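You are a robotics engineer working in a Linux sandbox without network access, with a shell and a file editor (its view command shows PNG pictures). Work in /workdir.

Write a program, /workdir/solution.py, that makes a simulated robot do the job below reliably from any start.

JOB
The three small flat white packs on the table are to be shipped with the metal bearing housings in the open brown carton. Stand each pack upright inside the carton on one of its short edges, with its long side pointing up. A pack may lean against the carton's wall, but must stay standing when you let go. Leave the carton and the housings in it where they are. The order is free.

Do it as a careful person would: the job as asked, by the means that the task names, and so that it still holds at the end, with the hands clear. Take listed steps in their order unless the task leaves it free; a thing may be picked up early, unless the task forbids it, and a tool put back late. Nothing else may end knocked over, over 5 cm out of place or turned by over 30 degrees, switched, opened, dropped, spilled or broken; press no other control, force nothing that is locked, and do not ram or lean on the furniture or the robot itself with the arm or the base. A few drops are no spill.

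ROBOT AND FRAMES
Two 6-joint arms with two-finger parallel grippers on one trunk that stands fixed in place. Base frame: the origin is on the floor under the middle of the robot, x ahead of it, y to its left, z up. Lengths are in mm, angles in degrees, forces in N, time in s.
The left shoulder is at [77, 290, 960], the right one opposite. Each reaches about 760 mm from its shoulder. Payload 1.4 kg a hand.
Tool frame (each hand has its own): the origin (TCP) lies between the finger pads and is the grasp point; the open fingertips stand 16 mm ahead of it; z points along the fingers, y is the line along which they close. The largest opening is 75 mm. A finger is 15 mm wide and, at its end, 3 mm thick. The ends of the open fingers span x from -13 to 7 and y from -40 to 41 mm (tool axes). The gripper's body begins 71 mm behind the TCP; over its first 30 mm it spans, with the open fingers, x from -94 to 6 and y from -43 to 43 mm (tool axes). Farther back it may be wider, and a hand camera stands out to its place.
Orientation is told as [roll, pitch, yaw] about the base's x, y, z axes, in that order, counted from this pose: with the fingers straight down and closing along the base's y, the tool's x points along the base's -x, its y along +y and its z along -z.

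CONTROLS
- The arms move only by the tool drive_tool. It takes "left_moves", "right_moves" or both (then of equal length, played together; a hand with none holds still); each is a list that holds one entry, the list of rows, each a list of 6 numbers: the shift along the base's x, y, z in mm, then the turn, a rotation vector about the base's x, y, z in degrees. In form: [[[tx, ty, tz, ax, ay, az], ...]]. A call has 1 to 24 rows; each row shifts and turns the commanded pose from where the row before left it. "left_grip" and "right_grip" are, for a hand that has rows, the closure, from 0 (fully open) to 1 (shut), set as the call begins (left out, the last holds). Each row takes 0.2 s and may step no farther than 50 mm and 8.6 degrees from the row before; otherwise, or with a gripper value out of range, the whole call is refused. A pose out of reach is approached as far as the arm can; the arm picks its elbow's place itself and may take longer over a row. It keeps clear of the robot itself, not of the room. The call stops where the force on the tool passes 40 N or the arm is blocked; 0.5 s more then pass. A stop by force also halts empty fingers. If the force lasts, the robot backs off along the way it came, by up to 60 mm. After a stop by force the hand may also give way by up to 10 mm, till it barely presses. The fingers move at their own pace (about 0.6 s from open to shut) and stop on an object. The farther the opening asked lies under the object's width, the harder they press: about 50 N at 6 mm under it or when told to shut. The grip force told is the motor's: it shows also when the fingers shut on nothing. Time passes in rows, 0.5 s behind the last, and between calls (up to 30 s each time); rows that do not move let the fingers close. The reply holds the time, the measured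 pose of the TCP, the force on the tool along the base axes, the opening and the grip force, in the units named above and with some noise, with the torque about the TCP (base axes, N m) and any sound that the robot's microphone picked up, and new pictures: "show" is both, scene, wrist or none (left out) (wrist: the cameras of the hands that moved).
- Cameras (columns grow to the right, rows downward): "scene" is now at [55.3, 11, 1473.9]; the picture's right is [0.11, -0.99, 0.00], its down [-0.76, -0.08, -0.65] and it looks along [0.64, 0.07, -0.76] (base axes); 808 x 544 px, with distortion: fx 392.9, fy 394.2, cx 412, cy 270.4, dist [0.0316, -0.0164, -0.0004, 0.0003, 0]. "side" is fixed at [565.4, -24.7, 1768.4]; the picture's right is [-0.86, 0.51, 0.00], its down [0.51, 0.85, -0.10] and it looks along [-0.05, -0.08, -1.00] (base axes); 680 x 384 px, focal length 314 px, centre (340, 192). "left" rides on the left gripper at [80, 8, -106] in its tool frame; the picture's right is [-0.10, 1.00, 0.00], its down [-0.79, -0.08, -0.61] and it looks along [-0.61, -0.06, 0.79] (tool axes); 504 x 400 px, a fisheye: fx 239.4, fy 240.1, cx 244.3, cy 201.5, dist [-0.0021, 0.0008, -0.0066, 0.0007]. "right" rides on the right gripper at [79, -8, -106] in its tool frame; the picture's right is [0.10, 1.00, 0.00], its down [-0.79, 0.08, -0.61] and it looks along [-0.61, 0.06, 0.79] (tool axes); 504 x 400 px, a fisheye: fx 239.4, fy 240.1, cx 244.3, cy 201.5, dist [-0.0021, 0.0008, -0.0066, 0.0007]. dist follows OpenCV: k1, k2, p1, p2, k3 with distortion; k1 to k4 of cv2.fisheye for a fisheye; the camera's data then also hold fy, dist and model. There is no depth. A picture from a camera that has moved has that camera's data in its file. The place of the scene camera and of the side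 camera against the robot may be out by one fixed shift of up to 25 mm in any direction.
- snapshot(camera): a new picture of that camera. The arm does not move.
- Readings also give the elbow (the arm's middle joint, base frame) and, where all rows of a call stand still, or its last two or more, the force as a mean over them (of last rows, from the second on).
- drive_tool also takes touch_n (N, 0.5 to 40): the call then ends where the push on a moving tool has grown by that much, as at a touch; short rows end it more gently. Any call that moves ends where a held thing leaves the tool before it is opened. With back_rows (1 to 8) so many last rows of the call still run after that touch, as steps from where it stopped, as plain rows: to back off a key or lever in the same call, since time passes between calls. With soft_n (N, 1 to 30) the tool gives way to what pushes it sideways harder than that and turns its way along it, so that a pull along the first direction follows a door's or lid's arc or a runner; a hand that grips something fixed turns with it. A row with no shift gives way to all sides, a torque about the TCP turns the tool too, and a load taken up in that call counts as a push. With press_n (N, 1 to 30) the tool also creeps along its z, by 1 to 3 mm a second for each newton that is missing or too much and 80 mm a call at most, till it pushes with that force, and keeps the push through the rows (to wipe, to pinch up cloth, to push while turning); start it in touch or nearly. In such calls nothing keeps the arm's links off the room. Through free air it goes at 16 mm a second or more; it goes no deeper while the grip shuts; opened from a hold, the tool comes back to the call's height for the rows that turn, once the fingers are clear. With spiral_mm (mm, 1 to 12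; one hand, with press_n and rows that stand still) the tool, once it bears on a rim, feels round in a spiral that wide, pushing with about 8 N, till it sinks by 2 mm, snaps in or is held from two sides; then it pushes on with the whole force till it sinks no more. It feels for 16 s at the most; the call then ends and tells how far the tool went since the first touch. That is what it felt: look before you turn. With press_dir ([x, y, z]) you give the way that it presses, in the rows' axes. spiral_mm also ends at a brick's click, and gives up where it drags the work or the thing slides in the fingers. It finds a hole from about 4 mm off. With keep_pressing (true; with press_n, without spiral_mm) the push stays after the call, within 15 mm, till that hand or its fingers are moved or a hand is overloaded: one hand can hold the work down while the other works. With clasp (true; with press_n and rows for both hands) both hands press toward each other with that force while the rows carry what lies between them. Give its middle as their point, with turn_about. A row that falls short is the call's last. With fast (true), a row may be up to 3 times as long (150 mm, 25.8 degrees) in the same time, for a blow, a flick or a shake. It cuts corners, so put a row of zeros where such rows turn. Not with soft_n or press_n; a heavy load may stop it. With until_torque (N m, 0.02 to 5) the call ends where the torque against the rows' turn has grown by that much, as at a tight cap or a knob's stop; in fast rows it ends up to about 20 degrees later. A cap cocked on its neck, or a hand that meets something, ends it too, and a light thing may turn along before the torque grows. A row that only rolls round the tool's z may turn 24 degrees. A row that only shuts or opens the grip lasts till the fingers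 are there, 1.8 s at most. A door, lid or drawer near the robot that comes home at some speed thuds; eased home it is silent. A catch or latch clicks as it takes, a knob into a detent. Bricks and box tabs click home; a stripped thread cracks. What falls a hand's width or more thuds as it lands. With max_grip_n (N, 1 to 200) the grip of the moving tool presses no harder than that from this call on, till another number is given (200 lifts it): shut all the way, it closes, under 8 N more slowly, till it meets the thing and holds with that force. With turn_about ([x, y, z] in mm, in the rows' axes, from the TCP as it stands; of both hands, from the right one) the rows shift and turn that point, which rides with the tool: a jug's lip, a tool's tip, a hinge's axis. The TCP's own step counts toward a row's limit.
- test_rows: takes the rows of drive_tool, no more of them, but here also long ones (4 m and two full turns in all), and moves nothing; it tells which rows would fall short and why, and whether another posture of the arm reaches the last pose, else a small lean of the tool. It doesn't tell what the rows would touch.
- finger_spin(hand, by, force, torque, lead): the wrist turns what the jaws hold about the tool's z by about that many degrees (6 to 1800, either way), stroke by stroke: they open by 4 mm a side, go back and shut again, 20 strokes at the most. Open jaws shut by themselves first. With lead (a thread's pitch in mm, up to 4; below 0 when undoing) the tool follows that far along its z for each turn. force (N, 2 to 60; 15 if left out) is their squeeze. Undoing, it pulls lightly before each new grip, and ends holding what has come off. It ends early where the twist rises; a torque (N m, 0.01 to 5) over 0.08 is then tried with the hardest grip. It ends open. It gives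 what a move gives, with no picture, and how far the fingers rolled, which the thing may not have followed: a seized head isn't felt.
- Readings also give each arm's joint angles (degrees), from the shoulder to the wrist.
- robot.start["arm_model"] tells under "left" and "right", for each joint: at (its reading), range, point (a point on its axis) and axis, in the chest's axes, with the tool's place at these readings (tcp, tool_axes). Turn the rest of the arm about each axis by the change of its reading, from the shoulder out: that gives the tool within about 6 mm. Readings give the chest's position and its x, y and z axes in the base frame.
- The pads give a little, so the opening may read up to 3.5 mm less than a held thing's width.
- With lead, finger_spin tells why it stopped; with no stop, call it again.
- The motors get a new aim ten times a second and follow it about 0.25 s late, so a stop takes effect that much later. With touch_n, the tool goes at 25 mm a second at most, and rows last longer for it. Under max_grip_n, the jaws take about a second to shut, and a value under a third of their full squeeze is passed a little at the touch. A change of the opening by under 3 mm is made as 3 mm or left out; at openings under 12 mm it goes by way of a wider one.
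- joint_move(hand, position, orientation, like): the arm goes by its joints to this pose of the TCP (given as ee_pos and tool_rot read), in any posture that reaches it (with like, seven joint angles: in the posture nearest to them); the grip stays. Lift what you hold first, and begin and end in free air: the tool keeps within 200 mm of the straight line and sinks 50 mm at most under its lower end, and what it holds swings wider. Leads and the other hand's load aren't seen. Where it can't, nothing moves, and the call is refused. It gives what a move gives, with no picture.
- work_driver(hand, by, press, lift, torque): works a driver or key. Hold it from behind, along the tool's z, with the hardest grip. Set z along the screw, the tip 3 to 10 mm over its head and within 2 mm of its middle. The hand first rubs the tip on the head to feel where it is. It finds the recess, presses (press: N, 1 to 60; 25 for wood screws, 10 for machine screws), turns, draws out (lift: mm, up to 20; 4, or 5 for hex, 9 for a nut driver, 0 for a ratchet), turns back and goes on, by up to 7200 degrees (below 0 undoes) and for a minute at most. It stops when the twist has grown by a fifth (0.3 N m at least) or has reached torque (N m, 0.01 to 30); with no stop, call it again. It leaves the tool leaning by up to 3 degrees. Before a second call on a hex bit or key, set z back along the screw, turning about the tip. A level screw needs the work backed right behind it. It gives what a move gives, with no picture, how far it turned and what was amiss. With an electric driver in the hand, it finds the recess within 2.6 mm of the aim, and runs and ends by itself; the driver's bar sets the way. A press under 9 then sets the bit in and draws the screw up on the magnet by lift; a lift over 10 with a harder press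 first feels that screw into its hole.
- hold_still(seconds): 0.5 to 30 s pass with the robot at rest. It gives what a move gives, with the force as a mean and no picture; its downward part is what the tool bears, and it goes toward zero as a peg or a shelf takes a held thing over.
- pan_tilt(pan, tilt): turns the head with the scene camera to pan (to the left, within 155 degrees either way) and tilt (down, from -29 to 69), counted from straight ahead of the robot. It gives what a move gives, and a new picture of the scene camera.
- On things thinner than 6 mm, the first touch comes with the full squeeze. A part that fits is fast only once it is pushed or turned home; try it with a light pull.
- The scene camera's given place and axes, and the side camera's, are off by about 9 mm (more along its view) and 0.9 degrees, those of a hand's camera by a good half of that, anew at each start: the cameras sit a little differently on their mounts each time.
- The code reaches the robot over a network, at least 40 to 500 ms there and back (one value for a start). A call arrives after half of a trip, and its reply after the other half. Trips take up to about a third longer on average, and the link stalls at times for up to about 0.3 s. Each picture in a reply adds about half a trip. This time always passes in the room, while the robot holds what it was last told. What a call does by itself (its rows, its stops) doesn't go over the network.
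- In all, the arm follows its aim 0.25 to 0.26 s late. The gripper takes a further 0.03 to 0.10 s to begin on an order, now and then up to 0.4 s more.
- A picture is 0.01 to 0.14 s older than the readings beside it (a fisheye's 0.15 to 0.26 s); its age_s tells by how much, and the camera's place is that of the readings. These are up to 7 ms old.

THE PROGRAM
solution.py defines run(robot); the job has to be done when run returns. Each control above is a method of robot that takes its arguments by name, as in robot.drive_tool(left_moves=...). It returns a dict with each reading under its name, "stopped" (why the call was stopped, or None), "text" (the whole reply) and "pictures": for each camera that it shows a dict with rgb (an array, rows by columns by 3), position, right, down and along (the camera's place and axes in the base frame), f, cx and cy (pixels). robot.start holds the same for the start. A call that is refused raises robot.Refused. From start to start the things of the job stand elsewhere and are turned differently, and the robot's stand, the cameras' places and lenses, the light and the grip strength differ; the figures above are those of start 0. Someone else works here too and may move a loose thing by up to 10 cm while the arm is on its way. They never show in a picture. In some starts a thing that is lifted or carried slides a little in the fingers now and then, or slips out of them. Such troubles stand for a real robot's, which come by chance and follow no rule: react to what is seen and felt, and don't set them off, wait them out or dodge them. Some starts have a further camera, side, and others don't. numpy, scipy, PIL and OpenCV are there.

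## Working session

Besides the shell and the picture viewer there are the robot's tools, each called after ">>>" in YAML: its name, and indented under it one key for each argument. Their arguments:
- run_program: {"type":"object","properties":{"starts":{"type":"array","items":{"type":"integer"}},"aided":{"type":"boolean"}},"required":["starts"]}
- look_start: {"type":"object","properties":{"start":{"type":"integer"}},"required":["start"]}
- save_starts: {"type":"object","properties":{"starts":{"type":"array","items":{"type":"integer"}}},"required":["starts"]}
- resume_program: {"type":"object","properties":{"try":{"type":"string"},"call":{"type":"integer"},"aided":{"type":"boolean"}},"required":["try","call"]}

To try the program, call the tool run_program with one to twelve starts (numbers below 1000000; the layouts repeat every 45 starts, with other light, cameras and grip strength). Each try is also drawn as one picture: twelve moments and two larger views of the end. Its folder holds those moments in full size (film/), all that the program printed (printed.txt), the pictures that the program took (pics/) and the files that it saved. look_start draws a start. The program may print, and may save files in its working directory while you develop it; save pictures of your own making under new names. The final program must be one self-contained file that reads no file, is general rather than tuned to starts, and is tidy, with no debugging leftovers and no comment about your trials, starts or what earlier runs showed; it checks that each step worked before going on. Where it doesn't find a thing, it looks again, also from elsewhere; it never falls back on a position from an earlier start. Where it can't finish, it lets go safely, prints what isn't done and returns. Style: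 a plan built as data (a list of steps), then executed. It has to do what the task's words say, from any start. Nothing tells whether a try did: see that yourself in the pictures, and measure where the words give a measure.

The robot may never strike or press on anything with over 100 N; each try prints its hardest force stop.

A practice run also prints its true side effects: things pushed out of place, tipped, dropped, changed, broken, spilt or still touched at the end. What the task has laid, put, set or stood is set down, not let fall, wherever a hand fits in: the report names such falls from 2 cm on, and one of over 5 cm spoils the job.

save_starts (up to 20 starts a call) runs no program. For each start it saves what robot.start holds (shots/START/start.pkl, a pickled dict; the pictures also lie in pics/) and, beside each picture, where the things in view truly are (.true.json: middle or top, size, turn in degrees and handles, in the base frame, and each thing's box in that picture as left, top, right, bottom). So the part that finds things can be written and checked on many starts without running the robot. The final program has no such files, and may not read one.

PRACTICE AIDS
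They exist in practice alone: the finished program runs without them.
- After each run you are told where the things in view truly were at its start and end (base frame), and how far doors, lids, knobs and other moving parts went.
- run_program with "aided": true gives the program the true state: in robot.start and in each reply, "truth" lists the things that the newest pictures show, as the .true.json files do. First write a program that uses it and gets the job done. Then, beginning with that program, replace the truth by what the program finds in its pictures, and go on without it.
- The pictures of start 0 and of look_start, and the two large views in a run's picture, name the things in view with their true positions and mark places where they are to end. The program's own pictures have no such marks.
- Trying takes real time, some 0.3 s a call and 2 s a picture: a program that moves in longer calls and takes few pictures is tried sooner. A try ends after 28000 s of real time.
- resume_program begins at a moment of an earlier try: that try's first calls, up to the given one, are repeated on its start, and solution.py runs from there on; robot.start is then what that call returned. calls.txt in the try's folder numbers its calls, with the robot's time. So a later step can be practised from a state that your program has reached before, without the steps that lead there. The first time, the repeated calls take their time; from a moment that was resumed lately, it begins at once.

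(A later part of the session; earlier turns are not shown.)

```bash
cd /workdir && cat lib/i_job.py
```

```text
# ----------------------------------------------------------------------------- the steps of the job

PACKS = 3
IN_HAND, STRAY = PACKS, PACKS + 1        # the numbers of a pack that is held, and of one that has fallen badly
LIGHT_GRIP, FIRM_GRIP = 5.0, 9.0         # N; in the light one a pack can turn between the pads
HOME = {hand: shift([260, 450 * side, 1000]) @ DOWN for hand, side in SIDE.items()}


class Job:
    """What is known of the table, and the steps that work on it. A step raises Trouble unless it has worked."""

    def __init__(self, robot):
        self.belief = Belief()
        self.head = Head(robot, self.belief)
        self.arms = {hand: Arm(robot, hand, self.belief) for hand in SIDE}
        self.lying = {}                  # poses of the packs on the table, by number
        self.standing = []               # the slots in which packs have been stood
        self.stray = None                # the pose of a pack that neither lies flat on the table nor stands
        self.leads = []                  # the last places at which a pack was lost, each with the arm that lost it
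        self.sightings = []              # views of the place that is being searched, each with the carton's pose
        self.tries_left = collections.Counter(searching=3, fishing=12)
        self.housings = []
        self.mistakes = []               # what looked like a pack from afar, and not from near
        self.rolls = []
        self.table = None
        self.press = []                  # blocks that cover the press at the back of the table

    @property
    def carton(self):
        return carton_pose(self.belief)

    def loose_things(self, *but):
        packs = [pack_block(pack) for number, pack in self.lying.items() if number not in but]
        packs += [] if self.stray is None or STRAY in but else [pack_block(self.stray)]
        return packs + [Block(on_table(*middle, 0, 24), 24 * Z, radius) for middle, radius in self.rolls]

    def beside_carton(self, *but):
        return self.loose_things(*but) + self.press

    def blocks(self, *but):
        return self.beside_carton(*but) + ([] if self.table is None else [carton_block(self.carton)])

    def loaded(self):
        """The arm that holds a pack, if any."""
        return next((arm for arm in self.arms.values() if arm.held is not None), None)

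    def upright(self):
        return sum(slot.checked for slot in self.standing)

    def hide_carton(self, view):
        view.hide(carry(carton_middle(self.carton), filled(box_corners(CARTON / 2))), 2)

    # ---- moving about

    def travel(self, arm, goal):
        for _ in range(2):
            arm.way_out = []
            arm.swing(*plan_travel(arm, goal, self.blocks() + [TABLE_BLOCK], self.table))
            if distance(arm.tool(), goal) < 20:
                arm.settle(goal, within=6)
                return
            arm.anchor()
        arm.fail("did not get where it should", goal)

    def back_out(self, arm):
        way, arm.way_out = arm.way_out, []
        if way:
            arm.glide(*way)

    def park(self, arm):
        self.back_out(arm)
        if arm.held is None and distance(arm.tool(), HOME[arm.hand]) > 60:
            self.travel(arm, HOME[arm.hand])

    def make_way(self, arm):
        self.park(self.arms[OTHER[arm.hand]])

    # ---- looking

    def missing(self):
        """How many packs are neither standing, nor held, nor surely seen on the table."""
        known = [slot for slot in self.standing if slot.found] + [p for p in self.lying.values() if not self.doubts(p)]
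        return PACKS - len(known) - bool(self.loaded()) - (self.stray is not None)

    def keep_likeliest(self, cards):
        self.lying = {}
        self.lying = dict(enumerate(sorted(cards, key=self.doubts)[:max(self.missing(), 0)]))

    def note_packs(self, view):
        """Adds the packs that a picture shows on the table."""
        self.hide_carton(view)
        cards = list(self.lying.values())
        for card in find_cards(view):
            if within_reach(place(card)) and all(distance(card, other) > 45 for other in cards):
                cards.append(card)
        self.keep_likeliest(cards)

    def survey(self):
        """Finds the carton, the packs and what else is on the table, with the head turned several ways if need be."""
        for arm in self.arms.values():
            self.park(arm)
        if self.loaded():
            self.belief.loosen("carton", [30, 30, 8])
            self.measure_carton(self.loaded(), 110)
            return
        self.lying, view = {}, None
        for gaze in ((), (0, 55), (-25, 52), (25, 52), (0, 42)):
            picture = self.head.look(*gaze)
            if self.place_carton(picture):
                view = picture
                self.note_packs(view)
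                if not self.missing():
                    break
        if view is None:
            raise Trouble("the carton is not to be seen")
        self.rolls = find_rolls(view)
        if not self.standing:
            self.table = Table(view, self.footprints())
            self.press = press_blocks(self.table.front @ shift(PRESS_BACK * X))

    def footprints(self):
        blocks = self.loose_things() + [carton_block(self.carton)]
        return np.vstack([carry(block.pose, box_corners(block.half + block.rounding / 2)) for block in blocks])

    def search_lost(self):
        """Notes where a pack was lost, and looks into the carton at once if it was over that."""
        self.stray = None
        for arm in self.arms.values():
            self.back_out(arm)
            if arm.lost is not None:
                self.leads, arm.lost = [(arm, arm.lost), *self.leads[:2]], None
                if in_carton(self.carton, self.leads[0][1]) and not self.loaded():
                    self.search_at(*self.leads[0])

    def search(self):
        """Looks with the hands' cameras for the packs that the head has not seen, first where one was lost."""
        def wanted():
            return self.missing() > 0 and not self.loaded() and self.stray is None

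        arms = sorted(self.arms.values(), key=lambda arm: -SIDE[arm.hand] * self.carton[1, 3])
        places = [(arm, place(self.carton) + [x, y * SIDE[arm.hand], 0])
                  for x, y in ((0, 0), (-170, 90), (0, 210), (150, 90)) for arm in arms]
        doubted = [(self.arms["left" if pack[1, 3] > 0 else "right"], place(pack))
                   for pack in self.lying.values() if self.doubts(pack)]
        for arm, middle in self.leads[:1] + doubted + self.leads[1:] + places:
            if wanted():
                with contextlib.suppress(Trouble):
                    self.search_at(arm, middle)
        self.tries_left["searching"] -= wanted()

    def search_at(self, arm, middle):
        """Looks for one more pack, however it lies, in the carton or about a place on the table.

        The longer the search has been in vain, the fainter a likeness is taken up."""
        self.make_way(arm)
        arm.open_to(75)
        self.sightings, tried, least = [], [], 1.6 + 0.6 * self.tries_left["searching"]
        if in_carton(self.carton, middle):
            middle = place(self.carton)
            areas = [(carry(wall_frame(self.carton, wall, 0), vector(*np.mgrid[8:50:20, -1:1.1:0.25].reshape(2, -1), 40)
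                            * [1, 90 if wall % 2 else 55, 1]), wall_frame(self.carton, wall, 0)[:3, 0]) for wall in range(4)]
        else:
            areas = [(vector(*np.mgrid[-90:91:30, -90:91:30].reshape(2, -1), TABLE + 20) + middle * (X + Y), Z)] * 2
        for points, facing in areas:
            self.look_into_carton(arm, points, tried, facing)
            tried.append(arm.tool())
        pack, score = self.best_stray(middle, 120)
        if score < least - 1.6:
            return
        self.sightings, tried = self.sightings[-1:], []
        inward = np.sign(pack[:3, 2] @ (place(self.carton) - place(pack))) * pack[:3, 2]
        for facing in (Z, inward, -inward):
            self.look_into_carton(arm, carry(pack, box_corners(PACK / 2)), tried, facing)
            tried.append(arm.tool())
        pack, score = self.best_stray(place(pack), 25)
        if score > least:
            self.note_stray(arm, pack)

    def best_stray(self, middle, span):
        """The likeliest pose for a further pack within `span` of a place, in the views taken, and its score."""
        views = [copy.copy(view) for view, _ in self.sightings]
        for view, (_, carton) in zip(views, self.sightings):
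            view.pose = self.carton @ inv(carton) @ view.pose
        known = [standing_pose(self.carton, slot, slot.out) for slot in self.standing if slot.found]
        known += [pack for pack in self.lying.values() if not self.doubts(pack)]
        poses = resting_poses(self.carton, middle, span)
        if not in_carton(self.carton, middle):
            clear = np.min([gap(poses, [0 * X], block)[:, 0] for block in self.blocks(*self.lying, STRAY)], axis=0)
            poses = poses[(clear > 5) & (self.table.margin(poses) > -30)]
        if not len(poses):
            raise Trouble("no pack can lie there")
        return find_stray(views, self.carton, self.housing_places(), known, poses)

    def housing_places(self):
        return self.housings if len(self.housings) else [(x, y) for x in (-62, 0, 62) for y in (-28, 28)]

    def note_stray(self, arm, pack):
        inside = in_carton(self.carton, place(pack))
        stands = inside and as_standing(self.carton, pack)
        cards = [card for card in self.lying.values() if distance(card, pack) > 45]
        if inside:
            self.standing = [slot for slot in self.standing if slot.found]
        if stands:
            wall, along, out = stands
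            self.standing.append(types.SimpleNamespace(hand=arm.hand, wall=wall, along=along, out=out, found=True,
                                                       checked=False))
        elif not inside and abs(pack[2, 2]) > 0.96:
            cards.append(on_table(*place(pack)[:2], heading(pack), PACK[2] / 2))
            self.mistakes = [card for card in self.mistakes if distance(card, pack) > 45]
        else:
            self.lying, self.stray, arm.lost = dict(enumerate(cards)), pack, place(pack)
            return
        self.keep_likeliest(cards)

    def doubts(self, card):
        """How many reasons there are to think that a white patch is no pack."""
        return sum(distance(card, other) < 35 for other in self.mistakes) + (distance(card, self.carton) > 450)

    def place_carton(self, view):
        if "carton" in self.belief.slots and see_carton(self.head, view):
            return True
        carton = find_carton(view)
        if carton is None:
            return False
        known = heading(self.carton) if "carton" in self.belief.slots else 0.0
        self.belief.start("carton", [*place(carton)[:2], known + (heading(carton) - known + 90) % 180 - 90], [30, 30, 5])
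        see_carton(self.head, view, 14)
        return True

    def measure_carton(self, arm, radius):
        """Measures the carton from two places, and returns the poses from which it has looked."""
        outline = carry(carton_middle(self.carton), filled(box_corners(CARTON / 2)[1::2], 3))
        seen, tried = 0, []
        while seen < 2 and len(tried) < 5:
            blocks = [carton_block(shift(25 * Z) @ self.carton), *self.press]
            tried.append(plan_view(arm, self.carton, outline, blocks, tried))
            self.travel(arm, tried[-1])
            seen += see_carton(arm, arm.look(), 25 if seen else radius) > 0
        if not seen:
            raise Trouble(f"the {arm.hand} hand's camera does not find the carton")
        return tried

    def orient(self, arm):
        """Learns from the carton how far the arm is from its readings, and where the housings lie."""
        if arm.oriented:
            return
        self.make_way(arm)
        arm.knows_tips = see_fingertips(arm)
        tried = self.measure_carton(arm, 70)
        arm.oriented = True
        floor = carry(self.carton, vector(*np.mgrid[-95:96:19, -55:56:22].reshape(2, -1), PLATE))
        if not len(self.housings):
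            self.housings = find_housings(self.look_into_carton(arm, floor, tried), self.carton)

    def look_into_carton(self, arm, points, away_from=(), facing=Z):
        self.travel(arm, plan_view(arm, self.carton, points, self.blocks(), away_from, facing))
        return self.add_sighting(arm)

    def add_sighting(self, arm):
        view = arm.look()
        self.sight_carton(arm, view)
        self.sightings.append((view, self.carton))
        return view

    def sight_carton(self, arm, view):
        """Measures the carton, searching farther and farther for it, and tells whether it is seen."""
        if see_carton(arm, view) or see_carton(arm, view, 20):
            return True
        self.belief.loosen("carton", [15, 15, 4])
        return see_carton(arm, view, 50) > 0

    def mistake(self, arm, number, how, pose=None):
        """Ends a step on a pack that does not seem to lie as it was thought to."""
        self.mistakes.append(self.lying[number])
        arm.fail(how, pose)

    def sight_pack(self, arm, number, radius):
        """Measures a lying pack from the hand's camera; it has to be within `radius` of where it is expected."""
        view = arm.look()
        self.hide_carton(view)
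        if not see_pack(arm, view, radius):
            self.mistake(arm, number, "does not see the pack where it was")
        self.lying[number] = pack_pose(self.belief)
        return self.lying[number]

    def approach(self, arm, number, hover):
        """Goes to a pose over a pack, and measures the pack and, if need be, the fingertips."""
        self.travel(arm, hover)
        self.belief.start("pack", [*place(self.lying[number])[:2], heading(self.lying[number])], [12, 12, 6])
        pack = self.sight_pack(arm, number, 110)
        arm.knows_tips = arm.knows_tips or see_fingertips(arm)
        return pack

    def sight_held(self, arm):
        """Measures the carton and, if it hangs in view, the pack in the fingers."""
        view = arm.look()
        if swing_of(arm.held) < 20:
            held = see_held(arm, view)
            arm.held = arm.held if held is None else held
            arm.loose = held is None or place(inv(held) @ PAD)[0] < 3.5 - PACK[0] / 2
            if arm.loose:
                raise Trouble("the pack does not hang in the fingers as it should")
        if not self.sight_carton(arm, view):
            arm.fail("does not see the carton where it was")

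    def line_up(self, arm, pose_of):
        """Goes to a pose that depends on where the carton and the held pack are, and measures both from there."""
        for _ in range(3):
            self.travel(arm, pose_of())
            self.sight_held(arm)
            if distance(arm.tool(), pose_of()) < 12:
                return
        arm.fail("cannot line up with the carton")

    def check(self, slot):
        """Makes sure that a pack stands upright in its slot, from up to three places."""
        arm, slot.found, slot.checked = self.arms[slot.hand], False, False
        arm.lost, self.sightings, tried = place(self.carton), [], []
        self.make_way(arm)
        arm.open_to(75)
        arm.look()
        for _ in range(3):
            pack = standing_pose(self.carton, slot)
            view = self.look_into_carton(arm, carry(pack, box_corners([15, 30, 8]) + [-20, 0, 0]), tried, pack[:3, 2])
            tried.append(arm.tool())
            seen = see_standing(view, self.carton, slot)
            if seen:
                break
        else:
            pack, score = self.best_stray(place(pack), 25)
            seen = score > 2.5 and as_standing(self.carton, pack)
        if not seen:
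            raise Trouble("no pack is seen standing where it was put")
        slot.wall, slot.along, slot.out = seen
        slot.found, slot.checked, arm.lost = True, True, None

    # ---- handling

    def drag(self, taker, number):
        """Draws a pack over the table to where an arm can grip it."""
        plan = plan_drag(taker, self.pressers(taker), self.lying[number], self.blocks(number), self.table)
        if not plan:
            raise Trouble("there is no way to draw the pack nearer")
        arm = plan.arm
        self.make_way(arm)
        arm.open_to(75)
        goal = place(self.lying[number]) + plan.move
        expected = self.lying[number]
        pack = self.approach(arm, number, drag_way(arm, expected, plan.move, plan.press)[0])
        if distance(pack, expected) > 30:
            raise Trouble("the pack has been moved")
        arm.open_to(0)
        way = drag_way(arm, pack, goal - place(pack), plan.press)
        arm.way_out = [way[0]]
        for up in (22, 3):
            arm.glide(shift(up * Z) @ way[1])
            arm.settle(shift(up * Z) @ way[1], 2)
        depth = np.clip(0.6 * plan.press.tilt - 2, 12, 27)
        pressing = shift(-depth * (Z + 0.6 * way[1][:3, 2] * [1, 1, 0])) @ way[1:-1]
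        arm.glide(pressing[0], pace=0.1)
        arm.way_out = [way[-1]]
        arm.glide(*pressing[1:], pace=0.14)
        self.lying[number] = shift(goal - place(pack)) @ pack
        self.back_out(arm)
        arm.open_to(75)
        self.belief.start("pack", [*place(self.lying[number])[:2], heading(pack)], [12, 12, 6])
        self.sight_pack(arm, number, 45)

    def pressers(self, taker):
        return taker, self.arms[OTHER[taker.hand]]

    def grip(self, arm, number):
        """Takes a pack across its width, near one end, and lifts it."""
        self.make_way(arm)
        arm.open_to(75)
        for attempt in range(4):
            plan = plan_grip(arm, self.lying[number], self.blocks(number))
            if not plan:
                self.mistake(arm, number, "has no way to grip the pack")
            hover = grip_way(self.lying[number], plan)[0]
            if attempt and row_share(step_between(arm.tool(), hover)) < 1.0:
                break
            self.approach(arm, number, hover)
        arm.way_out = [hover]
        arm.open_to(TAKE)
        for stage in (1, 2):
            pose = grip_way(self.lying[number], plan)[stage]
            arm.glide(pose)
            arm.settle(pose, 3)
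            self.sight_pack(arm, number, 20)
        pack = self.lying[number]
        pose = grip_way(pack, plan)[-1]
        arm.glide(shift(1.5 * Z) @ pose, pace=0.25)
        if arm.settle(pose) > 5:
            self.mistake(arm, number, "does not get down to the pack", pose)
        arm.squeeze = LIGHT_GRIP
        arm.drive([], rest=8, grip=1)
        if not arm.grips(np.eye(4)):
            arm.open_to(TAKE)
            self.mistake(arm, number, "missed the pack")
        held = inv(arm.tool()) @ pack @ turn(Z, plan.end)
        arm.held, arm.squeeze = put(held_at(swing_of(held)), np.eye(4), shift(place(held) * [1, 0, 1])), FIRM_GRIP
        arm.loose = False
        del self.lying[number]
        arm.way_out = [shift(30 * Z) @ pose]
        self.back_out(arm)

    def lay_down(self, arm, taker, number):
        """Lays the held pack on the table where an arm can grip it well."""
        plan = plan_handover(arm, taker, self.blocks(), self.table)
        if not plan:
            raise Trouble("there is no place to lay the pack down")
        way = lay_way(arm.held, plan.pack)
        self.travel(arm, way[0])
        arm.way_out, arm.squeeze = way[:1], LIGHT_GRIP
        arm.glide(*way[1:], pace=0.25)
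        if arm.settle(way[-1], 2) > 10 and place(arm.tool())[2] - place(way[-1])[2] > 18:
            arm.fail("cannot get the pack down to the table")
        arm.open_to(75)
        self.lying[number] = plan.pack
        arm.way_out = way_to(way[-1])[2::-1]
        self.back_out(arm)

    def pivot(self, arm, swing):
        """Turns the held pack between the pads, against the carton's outside, till it hangs as the slot needs."""
        for aim in (swing - 4, swing - 10, swing - 14, None):
            if swing_of(arm.held) < swing + 3:
                return
            if aim is None:
                arm.fail("cannot turn the pack between its pads")
            plan = plan_pivot(arm, self.carton, arm.held, aim, self.beside_carton(), self.table)
            if not plan:
                raise Trouble("there is no place to turn the pack upright")
            self.line_up(arm, lambda: pivot_way(self.carton, arm.held, aim, plan)[-1])
            way = pivot_way(self.carton, arm.held, aim, plan)
            self.travel(arm, way[0])
            arm.way_out, arm.squeeze = way[-2:], LIGHT_GRIP
            for poses in (way[1:3], way[3:5], way[5:7]):
                arm.glide(*poses, pace=0.4)
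                arm.settle(poses[-1], 3)
            arm.held, arm.squeeze = swung(arm.held, swing_of(arm.held) - aim), FIRM_GRIP
            self.back_out(arm)
            self.sight_held(arm)

    def lower(self, arm, slot):
        """Lets the pack down along the wall into the gap beside the housings, and lets go once it is down."""
        self.line_up(arm, lambda: slot_way(arm, self.carton, slot, arm.held)[0])
        if swing_of(arm.held) > slot_swing(slot) + 5:
            raise Trouble("the pack has turned in the fingers")
        way = slot_way(arm, self.carton, slot, arm.held)
        arm.settle(way[0], 3)
        arm.way_out = way[2::-1]
        arm.glide(*way[1:4], pace=0.4)
        if arm.settle(way[3], 2) > 7:
            arm.fail("is held up on its way into the carton")
        see_carton(arm, arm.look())
        arm.held, arm.squeeze = swung(arm.held, min(swing_of(arm.held) - slot_swing(slot), 0)), LIGHT_GRIP
        way = slot_way(arm, self.carton, slot, arm.held)
        arm.way_out = way[3::-1]
        for pose, tries, leeway in zip(way[4:8], (2, 2, 2, 1), (6, 6, 6, 10)):
            arm.glide(pose, pace=0.2)
            arm.settle(pose, 1.5, tries)
            if place(arm.tool())[2] - place(pose)[2] > leeway:
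                arm.fail("cannot get the pack down to the carton's floor")
        arm.open_to(LET_GO)
        slot.out, slot.found, slot.checked = 4.0, True, False
        self.standing.append(slot)
        arm.way_out = [way[1], way[0]]
        arm.glide(way[8], pace=0.15)
        self.back_out(arm)

    def walls_at(self, pack):
        return walls_of(self.carton) if in_carton(self.carton, place(pack)) else [carton_block(self.carton)]

    def around_stray(self):
        """The height at which a stray pack is in free air, and what a hand has to keep off below that."""
        blocks = self.beside_carton(STRAY) + [TABLE_BLOCK] + self.walls_at(self.stray)
        if not in_carton(self.carton, place(self.stray)):
            return self.stray[2, 3] + 75, blocks
        standing = [pack_block(pack) for pack in self.standing_poses()]
        return RIM + 30, blocks + standing + housing_blocks(self.carton, self.housing_places())

    def fishing_plan(self, arm, move=0 * X):
        """How an arm can grip the stray pack, once that has been drawn along by `move`."""
        top, blocks = self.around_stray()
        plan = plan_fishing(arm, shift(move) @ self.stray, top, blocks, self.walls_at(self.stray))
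        if plan:
            plan.way = fishing_way(arm, self.stray, top, plan)
        return plan

    def fish(self, arm):
        """Grips a stray pack and lifts it clear."""
        self.make_way(arm)
        arm.open_to(75)
        self.travel(arm, self.fishing_plan(arm).way[0])
        self.add_sighting(arm)
        self.stray = self.best_stray(place(self.stray), 6)[0]
        plan = self.fishing_plan(arm)
        if not plan:
            arm.fail("has no way to grip the fallen pack")
        self.travel(arm, plan.way[0])
        arm.open_to(plan.opening)
        for start, end in ((0, 3), (3, 6), (6, 7)):
            arm.way_out = plan.way[start::-1]
            arm.glide(*plan.way[start + 1:end + 1], pace=0.25)
            if arm.settle(plan.way[end], 1.5) > 7:
                arm.fail("does not get down to the fallen pack", plan.way[end])
        arm.squeeze = FIRM_GRIP
        arm.drive([], rest=8, grip=1)
        plan.twist = plan.lean = 0
        held = inv(fishing_grip(plan)) @ turn(X, plan.face % 180)
        if not arm.grips(held):
            arm.open_to(plan.opening)
            arm.fail("missed the fallen pack")
        self.stray, arm.lost, arm.held, arm.loose = None, None, held, True
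        self.keep_likeliest(list(self.lying.values()))
        self.back_out(arm)

    def nudge(self, arm, way):
        """Draws a stray pack that cannot be gripped into the open."""
        self.make_way(arm)
        self.travel(arm, way[0])
        arm.open_to(0)
        arm.way_out = way[2::-1]
        arm.glide(*way[1:4], pace=0.3)
        if arm.settle(way[3], 2) > 8:
            arm.fail("does not get down to the fallen pack", way[3])
        arm.way_out = way[6:]
        arm.glide(*shift(-14 * Z) @ way[4:6], pace=0.1)
        self.back_out(arm)
        middle, self.stray = place(self.stray), None
        self.search_at(arm, middle)

    def confirm_slot(self, slot):
        if not slots_fit(self.arms, self.carton, choices(**{name: [value] for name, value in vars(slot).items()
                                                             if name != "cost"}), self.standing_poses()).all():
            raise Trouble("a pack stands too near the place that was meant for the next one")

    def standing_poses(self):
        return [standing_pose(self.carton, slot, slot.out) for slot in self.standing]
```

```bash
cd /workdir && cat lib/j_run.py lib/e_arm.py lib/g_room.py
```

```text
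# ----------------------------------------------------------------------------- the plan

Step = collections.namedtuple("Step", "what action arguments")
HANDOVER, NO_WAY = 22.0, 100.0           # costs
ROUNDS = 20


def grip_step(job, arm, number):
    return Step(f"grip the pack with the {arm.hand} hand", job.grip, (arm, number))


def handover_steps(job, giver, taker, number):
    return [Step(f"lay the pack down for the {taker.hand} hand", job.lay_down, (giver, taker, number)),
            grip_step(job, taker, number)]


def check_step(job, slot):
    return Step("check that the pack stands", job.check, (slot,))


def routes(job, number, gone):
    """For each hand, what it costs to get a pack well into it once the packs `gone` are away, and the steps."""
    if number == IN_HAND:
        arm = job.loaded()
        found = {hand: (HANDOVER, handover_steps(job, arm, taker, number)) for hand, taker in job.arms.items()}
        if not arm.loose and (swing_of(arm.held) < 0
                              or plan_pivot(arm, job.carton, arm.held, -20, job.beside_carton(), job.table)):
            found[arm.hand] = (0.0, [])
        return found
    found, pack, blocks = {hand: [] for hand in SIDE}, job.lying[number], job.blocks(number, *gone)
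    for hand, arm in job.arms.items():
        grip, steps = plan_grip(arm, pack, blocks), [grip_step(job, arm, number)]
        cost = grip.cost if grip else NO_WAY
        drag = cost > 9 and plan_drag(arm, job.pressers(arm), pack, blocks, job.table)
        if drag and drag.cost < cost:
            cost, grip, steps = drag.cost, drag.grip, [Step("draw the pack nearer", job.drag, (arm, number))] + steps
        for taker in job.arms.values():
            if taker is arm and grip and grip.tilt >= LEAST_TILT:
                found[hand].append((cost, steps))
            else:
                found[taker.hand].append((cost + HANDOVER * (taker is not arm),
                                          steps + handover_steps(job, arm, taker, number)))
    return {hand: min(ways, key=lambda way: way[0]) for hand, ways in found.items()}


def open_slots(job):
    """The places at which either hand can still stand a pack; tight ones cost more."""
    left, right = (vars(find_slots(arm, job.carton, job.press)) for arm in job.arms.values())
    slots = Choices(**{name: np.concatenate([left[name], right[name]]) for name in left})
    slots.cost = slots.cost + (20 - slot_gap(slots, job.housings)) ** 2 + 2 * (slots.wall % 2 == 0)
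    packs = job.standing_poses() + ([] if job.stray is None else [job.stray])
    return slots[slots_fit(job.arms, job.carton, slots, packs).all(0)]


def plan_looking(job):
    survey = Step("survey the table", job.survey, ())
    orient = [Step(f"orient the {hand} arm", job.orient, (arm,)) for hand, arm in job.arms.items() if not arm.oriented]
    return [Step("look for a pack that was lost over the carton", job.search_lost, ()), survey, *orient,
            *([survey] if orient else []), Step("look for hidden packs", job.search, ())]


def stray_moves(job):
    """Moves that may bring the stray pack to where it can be gripped, the most promising first.

    A pack that leans on a housing with its foot in the gap is not drawn farther that way, as it would wedge."""
    def cost_after(move):
        plans = [job.fishing_plan(arm, move) for arm in job.arms.values()]
        return (min((plan.cost for plan in plans if plan), default=NO_WAY) + np.linalg.norm(move) / 15
                + distance(shift(move) @ pack, job.carton) / (20 if in_carton(job.carton, place(pack)) else -20))

    pack, flat = job.stray, lies_flat(job.stray)
    first, lean = unit(pack[:3, 0 if flat else 2] * (X + Y)), -pack[:3, 2] * pack[2, 2] * (pack[2, 3] < TABLE + 34)
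    moves = [length * carry(turn(Z, angle), [first])[0]
             for angle, length in (itertools.product(range(0, 360, 45), (28, 55)) if flat else zip(range(0, 360, 90), [28] * 4))]
    walls = job.walls_at(pack)
    return sorted((move for move in moves if lean @ unit(move) < 0.25
                   and pack_room(shift(np.outer((0.3, 0.6, 1), move)) @ pack, walls).min() > min(pack_room(pack, walls), 0) - 3),
                  key=cost_after)[:4]


def plan_recovery(job):
    """The step that picks up a pack which has fallen badly, or that draws it to where it can be picked up."""
    if job.stray is None or job.loaded() or job.tries_left["fishing"] <= 0:
        return []
    job.tries_left["fishing"] -= 1
    grips = [(plan.cost, hand) for hand, arm in job.arms.items() if (plan := job.fishing_plan(arm))]
    fishing = [Step("pick up the fallen pack", job.fish, (job.arms[hand],)) for _, hand in sorted(grips)[:1]]
    if grips and min(grips)[0] < HANDOVER:
        return fishing
    top, blocks = job.around_stray()
    for move in stray_moves(job):
        nudges = [(plan, arm) for arm in job.arms.values() if (plan := plan_nudge(arm, job.stray, move, top, blocks))]
        if nudges:
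            plan, arm = min(nudges, key=lambda nudge: nudge[0].cost)
            return [Step("draw the fallen pack into the open", job.nudge, (arm, nudge_way(job.stray, move, top, plan)))]
    return fishing


def plan_packing(job):
    """The steps that stand the packs which are left, in the order and at the places that are easiest."""
    first = (IN_HAND,) if job.loaded() else ()
    if not first and not job.lying:
        return [check_step(job, slot) for slot in job.standing]
    route = functools.cache(lambda number, gone: routes(job, number, gone))
    orders = {order: [route(number, frozenset(order[:n])) for n, number in enumerate(order)]
              for order in (first + rest for rest in itertools.permutations(job.lying))}
    slots = open_slots(job)
    order, slots = assign(slots, slots_fit(job.arms, job.carton, slots, standing_pose(job.carton, slots)),
                          {order: [[way[hand][0] for hand in SIDE] for way in ways] for order, ways in orders.items()})
    if not order:
        raise Trouble("there is no place left in the carton that a hand can reach")
    plan = []
    for way, slot in zip(orders[order], slots):
        arm = job.arms[slot.hand]
        plan += [Step("confirm that the next place is free", job.confirm_slot, (slot,)), *way[slot.hand][1],
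                 Step("turn the pack upright", job.pivot, (arm, slot_swing(slot))),
                 Step("stand the pack in the carton", job.lower, (arm, slot)), check_step(job, slot)]
    return plan + [check_step(job, slot) for slot in job.standing + slots[:-1]]


def plan_closing(job):
    """Lays down a pack that is still held, and takes both hands clear."""
    arm = job.loaded()
    plan = [Step("back out", job.back_out, (arm,)), Step("lay the pack down", job.lay_down, (arm, arm, IN_HAND))]
    return (plan if arm else []) + [Step(f"park the {hand} arm", job.park, (arm,)) for hand, arm in job.arms.items()]


def execute(plan):
    for step in plan:
        print(step.what)
        step.action(*step.arguments)


def attempt(job, *planners):
    """Makes and executes the plans in turn, and tells whether all their steps have worked."""
    try:
        for planner in planners:
            execute(planner(job))
    except (Trouble, ValueError, IndexError, cv2.error) as trouble:
        print("trouble:", trouble)
        return False
    return True


def run(robot):
    job = Job(robot)
    for _ in range(ROUNDS):
        worked = attempt(job, plan_looking, *[plan_recovery] * 3, plan_packing)
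        if worked and (job.upright() >= PACKS or min(job.tries_left.values()) <= 0):
            break
    for _ in range(3):
        if attempt(job, plan_closing):
            break
    if job.upright() < PACKS:
        print(f"not done: {PACKS - job.upright()} of the {PACKS} packs could not be seen standing upright in the carton")


# ----------------------------------------------------------------------------- the arms and the head

STICTION = np.array([0.24, 0.5, 0.36, 0.34, 0.36, 0.3])   # degrees by which a joint stays behind its command


class Trouble(Exception):
    """A step did not go as it should."""


def row_share(step):
    """How many full rows a step takes."""
    return max(np.linalg.norm(step[:3]) / 48, np.linalg.norm(step[3:]) / 8.3)


class Arm:
    """Moves one hand. Poses are true ones, save for `read` and `aim`, which are in the motors' terms."""

    def __init__(self, robot, hand, belief):
        self.robot, self.hand, self.belief = robot, hand, belief
        self.take(robot.start)
        self.aim = self.read
        self.held = None                 # the held pack's pose in the tool's frame
        self.flipped = False             # whether the pack in work lay card down
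        self.loose = False               # whether the held pack has to be laid down and gripped anew
        self.lost = None                 # where a pack was last known to be, if it is unclear how it lies
        self.squeeze = 200.0             # the hardest that the fingers may press
        self.way_out = []                # poses that lead back into free air
        self.setbacks = []               # tool poses at which a step has failed
        self.oriented = self.knows_tips = False
        self.view = View(robot.start["pictures"][hand])
        self.lens = inv(self.read) @ self.view.pose
        self.errors = [(hand, name) for name in ("offsets", "gains", "wobble", "mount")]
        for name, spread in zip(self.errors, ([2.5] * 6, [0.015] * 6, WOBBLE, [4, 4, 8, 0.5, 0.5, 0.5])):
            belief.start(name, 0.0, spread)

    def take(self, reply):
        self.read = shift(reply[self.hand + "_ee_pos"])
        self.read[:3, :3] = Rotation.from_euler("xyz", reply[self.hand + "_tool_rot"], degrees=True).as_matrix()
        self.read = self.read @ DOWN
        self.opening = reply[self.hand + "_gripper_width"]
        self.force = np.array(reply[self.hand + "_contact_force"])
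        self.reply = reply

    def fail(self, how, pose=None):
        """Notes the pose as one to keep away from, and ends the step."""
        self.setbacks.append(self.tool() if pose is None else pose)
        raise Trouble(f"the {self.hand} hand {how}")

    def angles(self, pose):
        return joints(self.hand, pose)

    def joint_errors(self, q, state=None):
        offsets, gains = (self.belief.of(name, state) for name in self.errors[:2])
        return offsets + gains * (q - MID_POSTURE)

    def reach(self, poses):
        """By how many degrees the joints stay within their limits."""
        q = self.angles(poses)
        q = q - self.joint_errors(q) * (q[..., 2:3] > FOREARM_BEND + 1)
        return np.minimum(q - LIMITS[0], LIMITS[1] - q).min(-1)

    def tool(self, state=None):
        """Where the tool truly is."""
        q = self.angles(self.read)
        told, true = tool_pose(self.hand, [q, q + self.joint_errors(q, state)])
        return stepped(true @ inv(told) @ self.read, self.belief.of(self.errors[2], state))

    def mount(self, state=None):
        """The camera's pose in the tool's frame."""
        return self.lens @ stepped(np.eye(4), self.belief.of(self.errors[3], state))

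    def camera(self, state=None):
        return self.tool(state) @ self.mount(state)

    def angles_for(self, pose):
        """The joints' readings at which the tool is truly at a pose."""
        q = self.angles(stepped(pose, -self.belief.of(self.errors[2])))
        return q - self.joint_errors(q - self.joint_errors(q))

    def drive(self, aims, pace=1.0, rest=1, grip=None):
        """Leads the commanded pose through `aims`."""
        rows = []
        for aim in aims:
            step = step_between(self.aim, aim)
            count = max(1, math.ceil(row_share(step) / pace))
            rows += [(step / count).tolist()] * count
            self.aim = aim
        rows += [[0.0] * 6] * rest
        options = {"max_grip_n": self.squeeze} | ({} if grip is None else {self.hand + "_grip": grip})
        for i in range(0, len(rows), 24):
            before = self.read
            try:
                reply = self.robot.drive_tool(**{self.hand + "_moves": [rows[i:i + 24]]}, **options)
            except self.robot.Refused as refusal:
                self.anchor()
                self.fail(f"was refused a move: {refusal}")
            self.take(reply)
            self.belief.fade(self.errors[2], math.exp(-row_share(step_between(before, self.read)) / 5), WOBBLE)
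            cut_short = reply["stopped"] or "out of reach" in reply["text"]
            slipped = self.held is not None and ("left the tool" in reply["text"] or not self.grips(self.held))
            if cut_short or slipped:
                self.anchor()
            if slipped:
                self.held, self.lost = None, place(self.tool() @ self.held)
                raise Trouble("the pack slipped out of the fingers")
            if reply["stopped"]:
                self.fail(f"was stopped: {reply['stopped']}")
            if cut_short:
                return

    def grips(self, held):
        """Whether the fingers stand as wide as a pack that has this pose in the tool's frame."""
        return abs(self.opening - abs(held[1, :3]) @ PACK) < 5

    def anchor(self):
        """Sets the commanded pose to the present one."""
        self.aim = self.read
        position, orientation, like = (self.reply[self.hand + key] for key in ("_ee_pos", "_tool_rot", "_joint angles"))
        with contextlib.suppress(self.robot.Refused):
            self.take(self.robot.joint_move(hand=self.hand, position=position, orientation=orientation, like=like))

    def glide(self, *poses, pace=0.5):
        """Goes straight through the poses, with each joint's command leading it by what it sticks."""
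        q = self.angles(self.read)
        lead, aims = self.angles(self.aim) - q, []
        for goal in map(self.angles_for, poses):
            way = np.sign(goal - q) * (abs(goal - q) > 0.04)
            lead = np.where(way == 0, lead, way * np.clip(way * lead, STICTION, 3 * STICTION))
            aims.append(tool_pose(self.hand, goal + lead))
            q = goal
        self.drive(aims, pace)

    def swing(self, *poses):
        """Goes through the poses with all joints turning evenly in between."""
        aims, last, pace = [], self.aim, 1.0 if self.held is None else 0.7
        for goal in map(self.angles_for, poses):
            start = self.angles(last)
            way = tool_pose(self.hand, np.linspace(start, goal + STICTION * np.sign(goal - start), 120))
            for pose, following in zip(way[:-1], way[1:]):
                if row_share(step_between(last, following)) > 0.98 * pace:
                    aims.append(pose)
                    last = pose
            last = way[-1]
            aims += [last, last]
        self.drive(aims, rest=0)

    def settle(self, pose, within=1.3, tries=3):
        """Corrects the tool's pose, and tells how far off it stays."""
        for _ in range(tries):
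            step = step_between(self.tool(), pose)
            if max(np.linalg.norm(step[:3]), np.linalg.norm(step[3:])) < within:
                break
            self.glide(stepped(self.tool(), 0.85 * step))
        return distance(self.tool(), pose)

    def open_to(self, opening):
        self.held, self.squeeze = None, 200.0
        if abs(opening - self.opening) > 2:
            self.drive([], rest=4, grip=1 - opening / 75)

    def look(self):
        self.view = View(self.robot.snapshot(camera=self.hand)["pictures"][self.hand])
        self.view.pose = self.camera()
        hide_gripper(self.view, self.tool(), self.opening)
        return self.view


class Head:
    """The scene camera, with the error of its given pose."""

    def __init__(self, robot, belief):
        self.robot, self.belief, self.errors, self.held = robot, belief, ["head"], None
        belief.start("head", 0.0, [15.0] * 3 + [0.8] * 3)
        self.told = View(robot.start["pictures"]["scene"]).pose

    def camera(self, state=None):
        return stepped(self.told, self.belief.of("head", state))

    def look(self, pan=None, tilt=None):
        reply = self.robot.snapshot(camera="scene") if pan is None else self.robot.pan_tilt(pan=pan, tilt=tilt)
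        view = View(reply["pictures"]["scene"])
        self.told = view.pose
        view.pose = self.camera()
        return view


# ----------------------------------------------------------------------------- room for the hand

Block = collections.namedtuple("Block", "pose half rounding shell", defaults=(0.0, 0.0))


@functools.lru_cache
def hand_spheres(opening):
    """Centres and radii of spheres that cover the edges of the fingers, the gripper, its camera and the wrist."""
    corners = finger_points(opening, 1)
    edges = {(0, 4): 17, (1, 5): 14, (2, 7): 6, (3, 9): 9, (7, 8): 3, (9, 10): 2, (5, 9): 7, (6, 10): 7, (1, 3): 2}
    finger = np.concatenate([np.linspace(corners[a], corners[b], count) for (a, b), count in edges.items()])
    parts = [(finger, 0), (finger * [1, -1, 1], 0), (np.linspace((-94, -43, -64), (-94, 43, -64), 5), 0),
             (np.array(list(itertools.product((-94, -44, 6), (-43, 0, 43), (-76, -101)))), 0),
             (np.linspace((-44, 0, -100), (-44, 0, -170), 4), 35), (np.linspace((0, 0, -116), (70, 0, -116), 5), 12),
             (np.array([(84, -6, -115), (84, 6, -115)]), 16), (np.array([(-44, 0, -205), (-44, 0, -240)]), 42)]
    return np.concatenate([p for p, _ in parts]), np.concatenate([np.full(len(p), float(r)) for p, r in parts])


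def gap(poses, points, block):
    """Distance from a block of points that ride on the poses. A block may be rounded, or a shell with no top."""
    x, y, z = np.moveaxis(abs(carry(inv(block.pose) @ poses, points)) - block.half, -1, 0)
    flat = np.hypot(np.maximum(x, 0), np.maximum(y, 0)) + np.minimum(np.maximum(x, y), 0) - block.rounding
    if block.shell:
        flat = abs(flat + block.shell / 2) - block.shell / 2
    return np.hypot(np.maximum(flat, 0), np.maximum(z, 0)) + np.minimum(np.maximum(flat, z), 0)


def room(tools, opening, blocks):
    """The least distance to the blocks from the hand and from the motor ahead of the wrist, for each tool pose."""
    centres, radii = hand_spheres(round(opening))
    motors = shift(carry(tools, [WRIST])[..., 0, :] + 60 * np.cross(tools[..., :3, 2], Y))
    return np.min([np.minimum((gap(tools, centres, block) - radii).min(-1), gap(motors, [0 * X], block)[..., 0] - 40)
                   for block in blocks], axis=0)


PACK_POINTS = np.array(list(itertools.product(np.linspace(-1, 1, 7), (-1, 0, 1), (-1, 1)))) * PACK / 2


def pack_room(packs, blocks):
    return np.min([gap(packs, PACK_POINTS, block).min(-1) for block in blocks], axis=0)


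def pack_block(pack):
    return Block(pack, PACK / 2)


def carton_block(carton, shell=0.0):
    return Block(carton_middle(carton), CARTON / 2, 0.0, shell)


def housing_blocks(carton, housings):
    bosses = [Block(carton @ shift([x, y, 0]), BOSS[1] * Z, BOSS[0]) for x, y in housings]
    return bosses + [Block(carton, CARTON / 2 * (X + Y) + PLATE * Z)]


def press_blocks(face):
    """The press's body, its cable, and the space under it in which its legs stand."""
    half = np.array([400, 1000, 400])
    return [Block(face @ shift([back + 400, 0, up + 400]), half)
            for back, up in ((0, PRESS_UP), (-CABLE_OUT, CABLE_UP), (35, 0))]


TABLE_BLOCK = Block(shift([0, 0, TABLE / 2]), np.array([2000, 2000, TABLE / 2]))
TRUNK = [Block(shift(800 * Z), np.array([170, 560, 72])), Block(shift(1100 * Z), 400 * Z, 60),
         *(Block(shift(shoulder(hand)), 80 * Z, 75) for hand in SIDE)]


class Choices(types.SimpleNamespace):
    """Candidates for a move: one array for each of its measures."""

    def __getitem__(self, which):
        return Choices(**{name: values[which] for name, values in vars(self).items()})

    def __len__(self):
        return len(next(iter(vars(self).values())))

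    def times(self, **ranges):
        """Each candidate with every combination of further measures."""
        which, *grids = np.meshgrid(np.arange(len(self)), *ranges.values(), indexing="ij")
        return Choices(**{**vars(self[which.ravel()]), **{name: grid.ravel() for name, grid in zip(ranges, grids)}})

    def cheapest_of(self, group, count=1):
        """The cheapest few in each group."""
        order = np.lexsort((self.cost, group))
        return self[order[np.arange(len(order)) - np.searchsorted(group[order], group[order]) < count]]

    def in_order(self):
        return [types.SimpleNamespace(**vars(self[i])) for i in np.argsort(self.cost)]

    def cheapest(self):
        return self[[self.cost.argmin()]].in_order()[0] if len(self) else None


def choices(**ranges):
    return Choices(cost=np.zeros(1)).times(**ranges)
```

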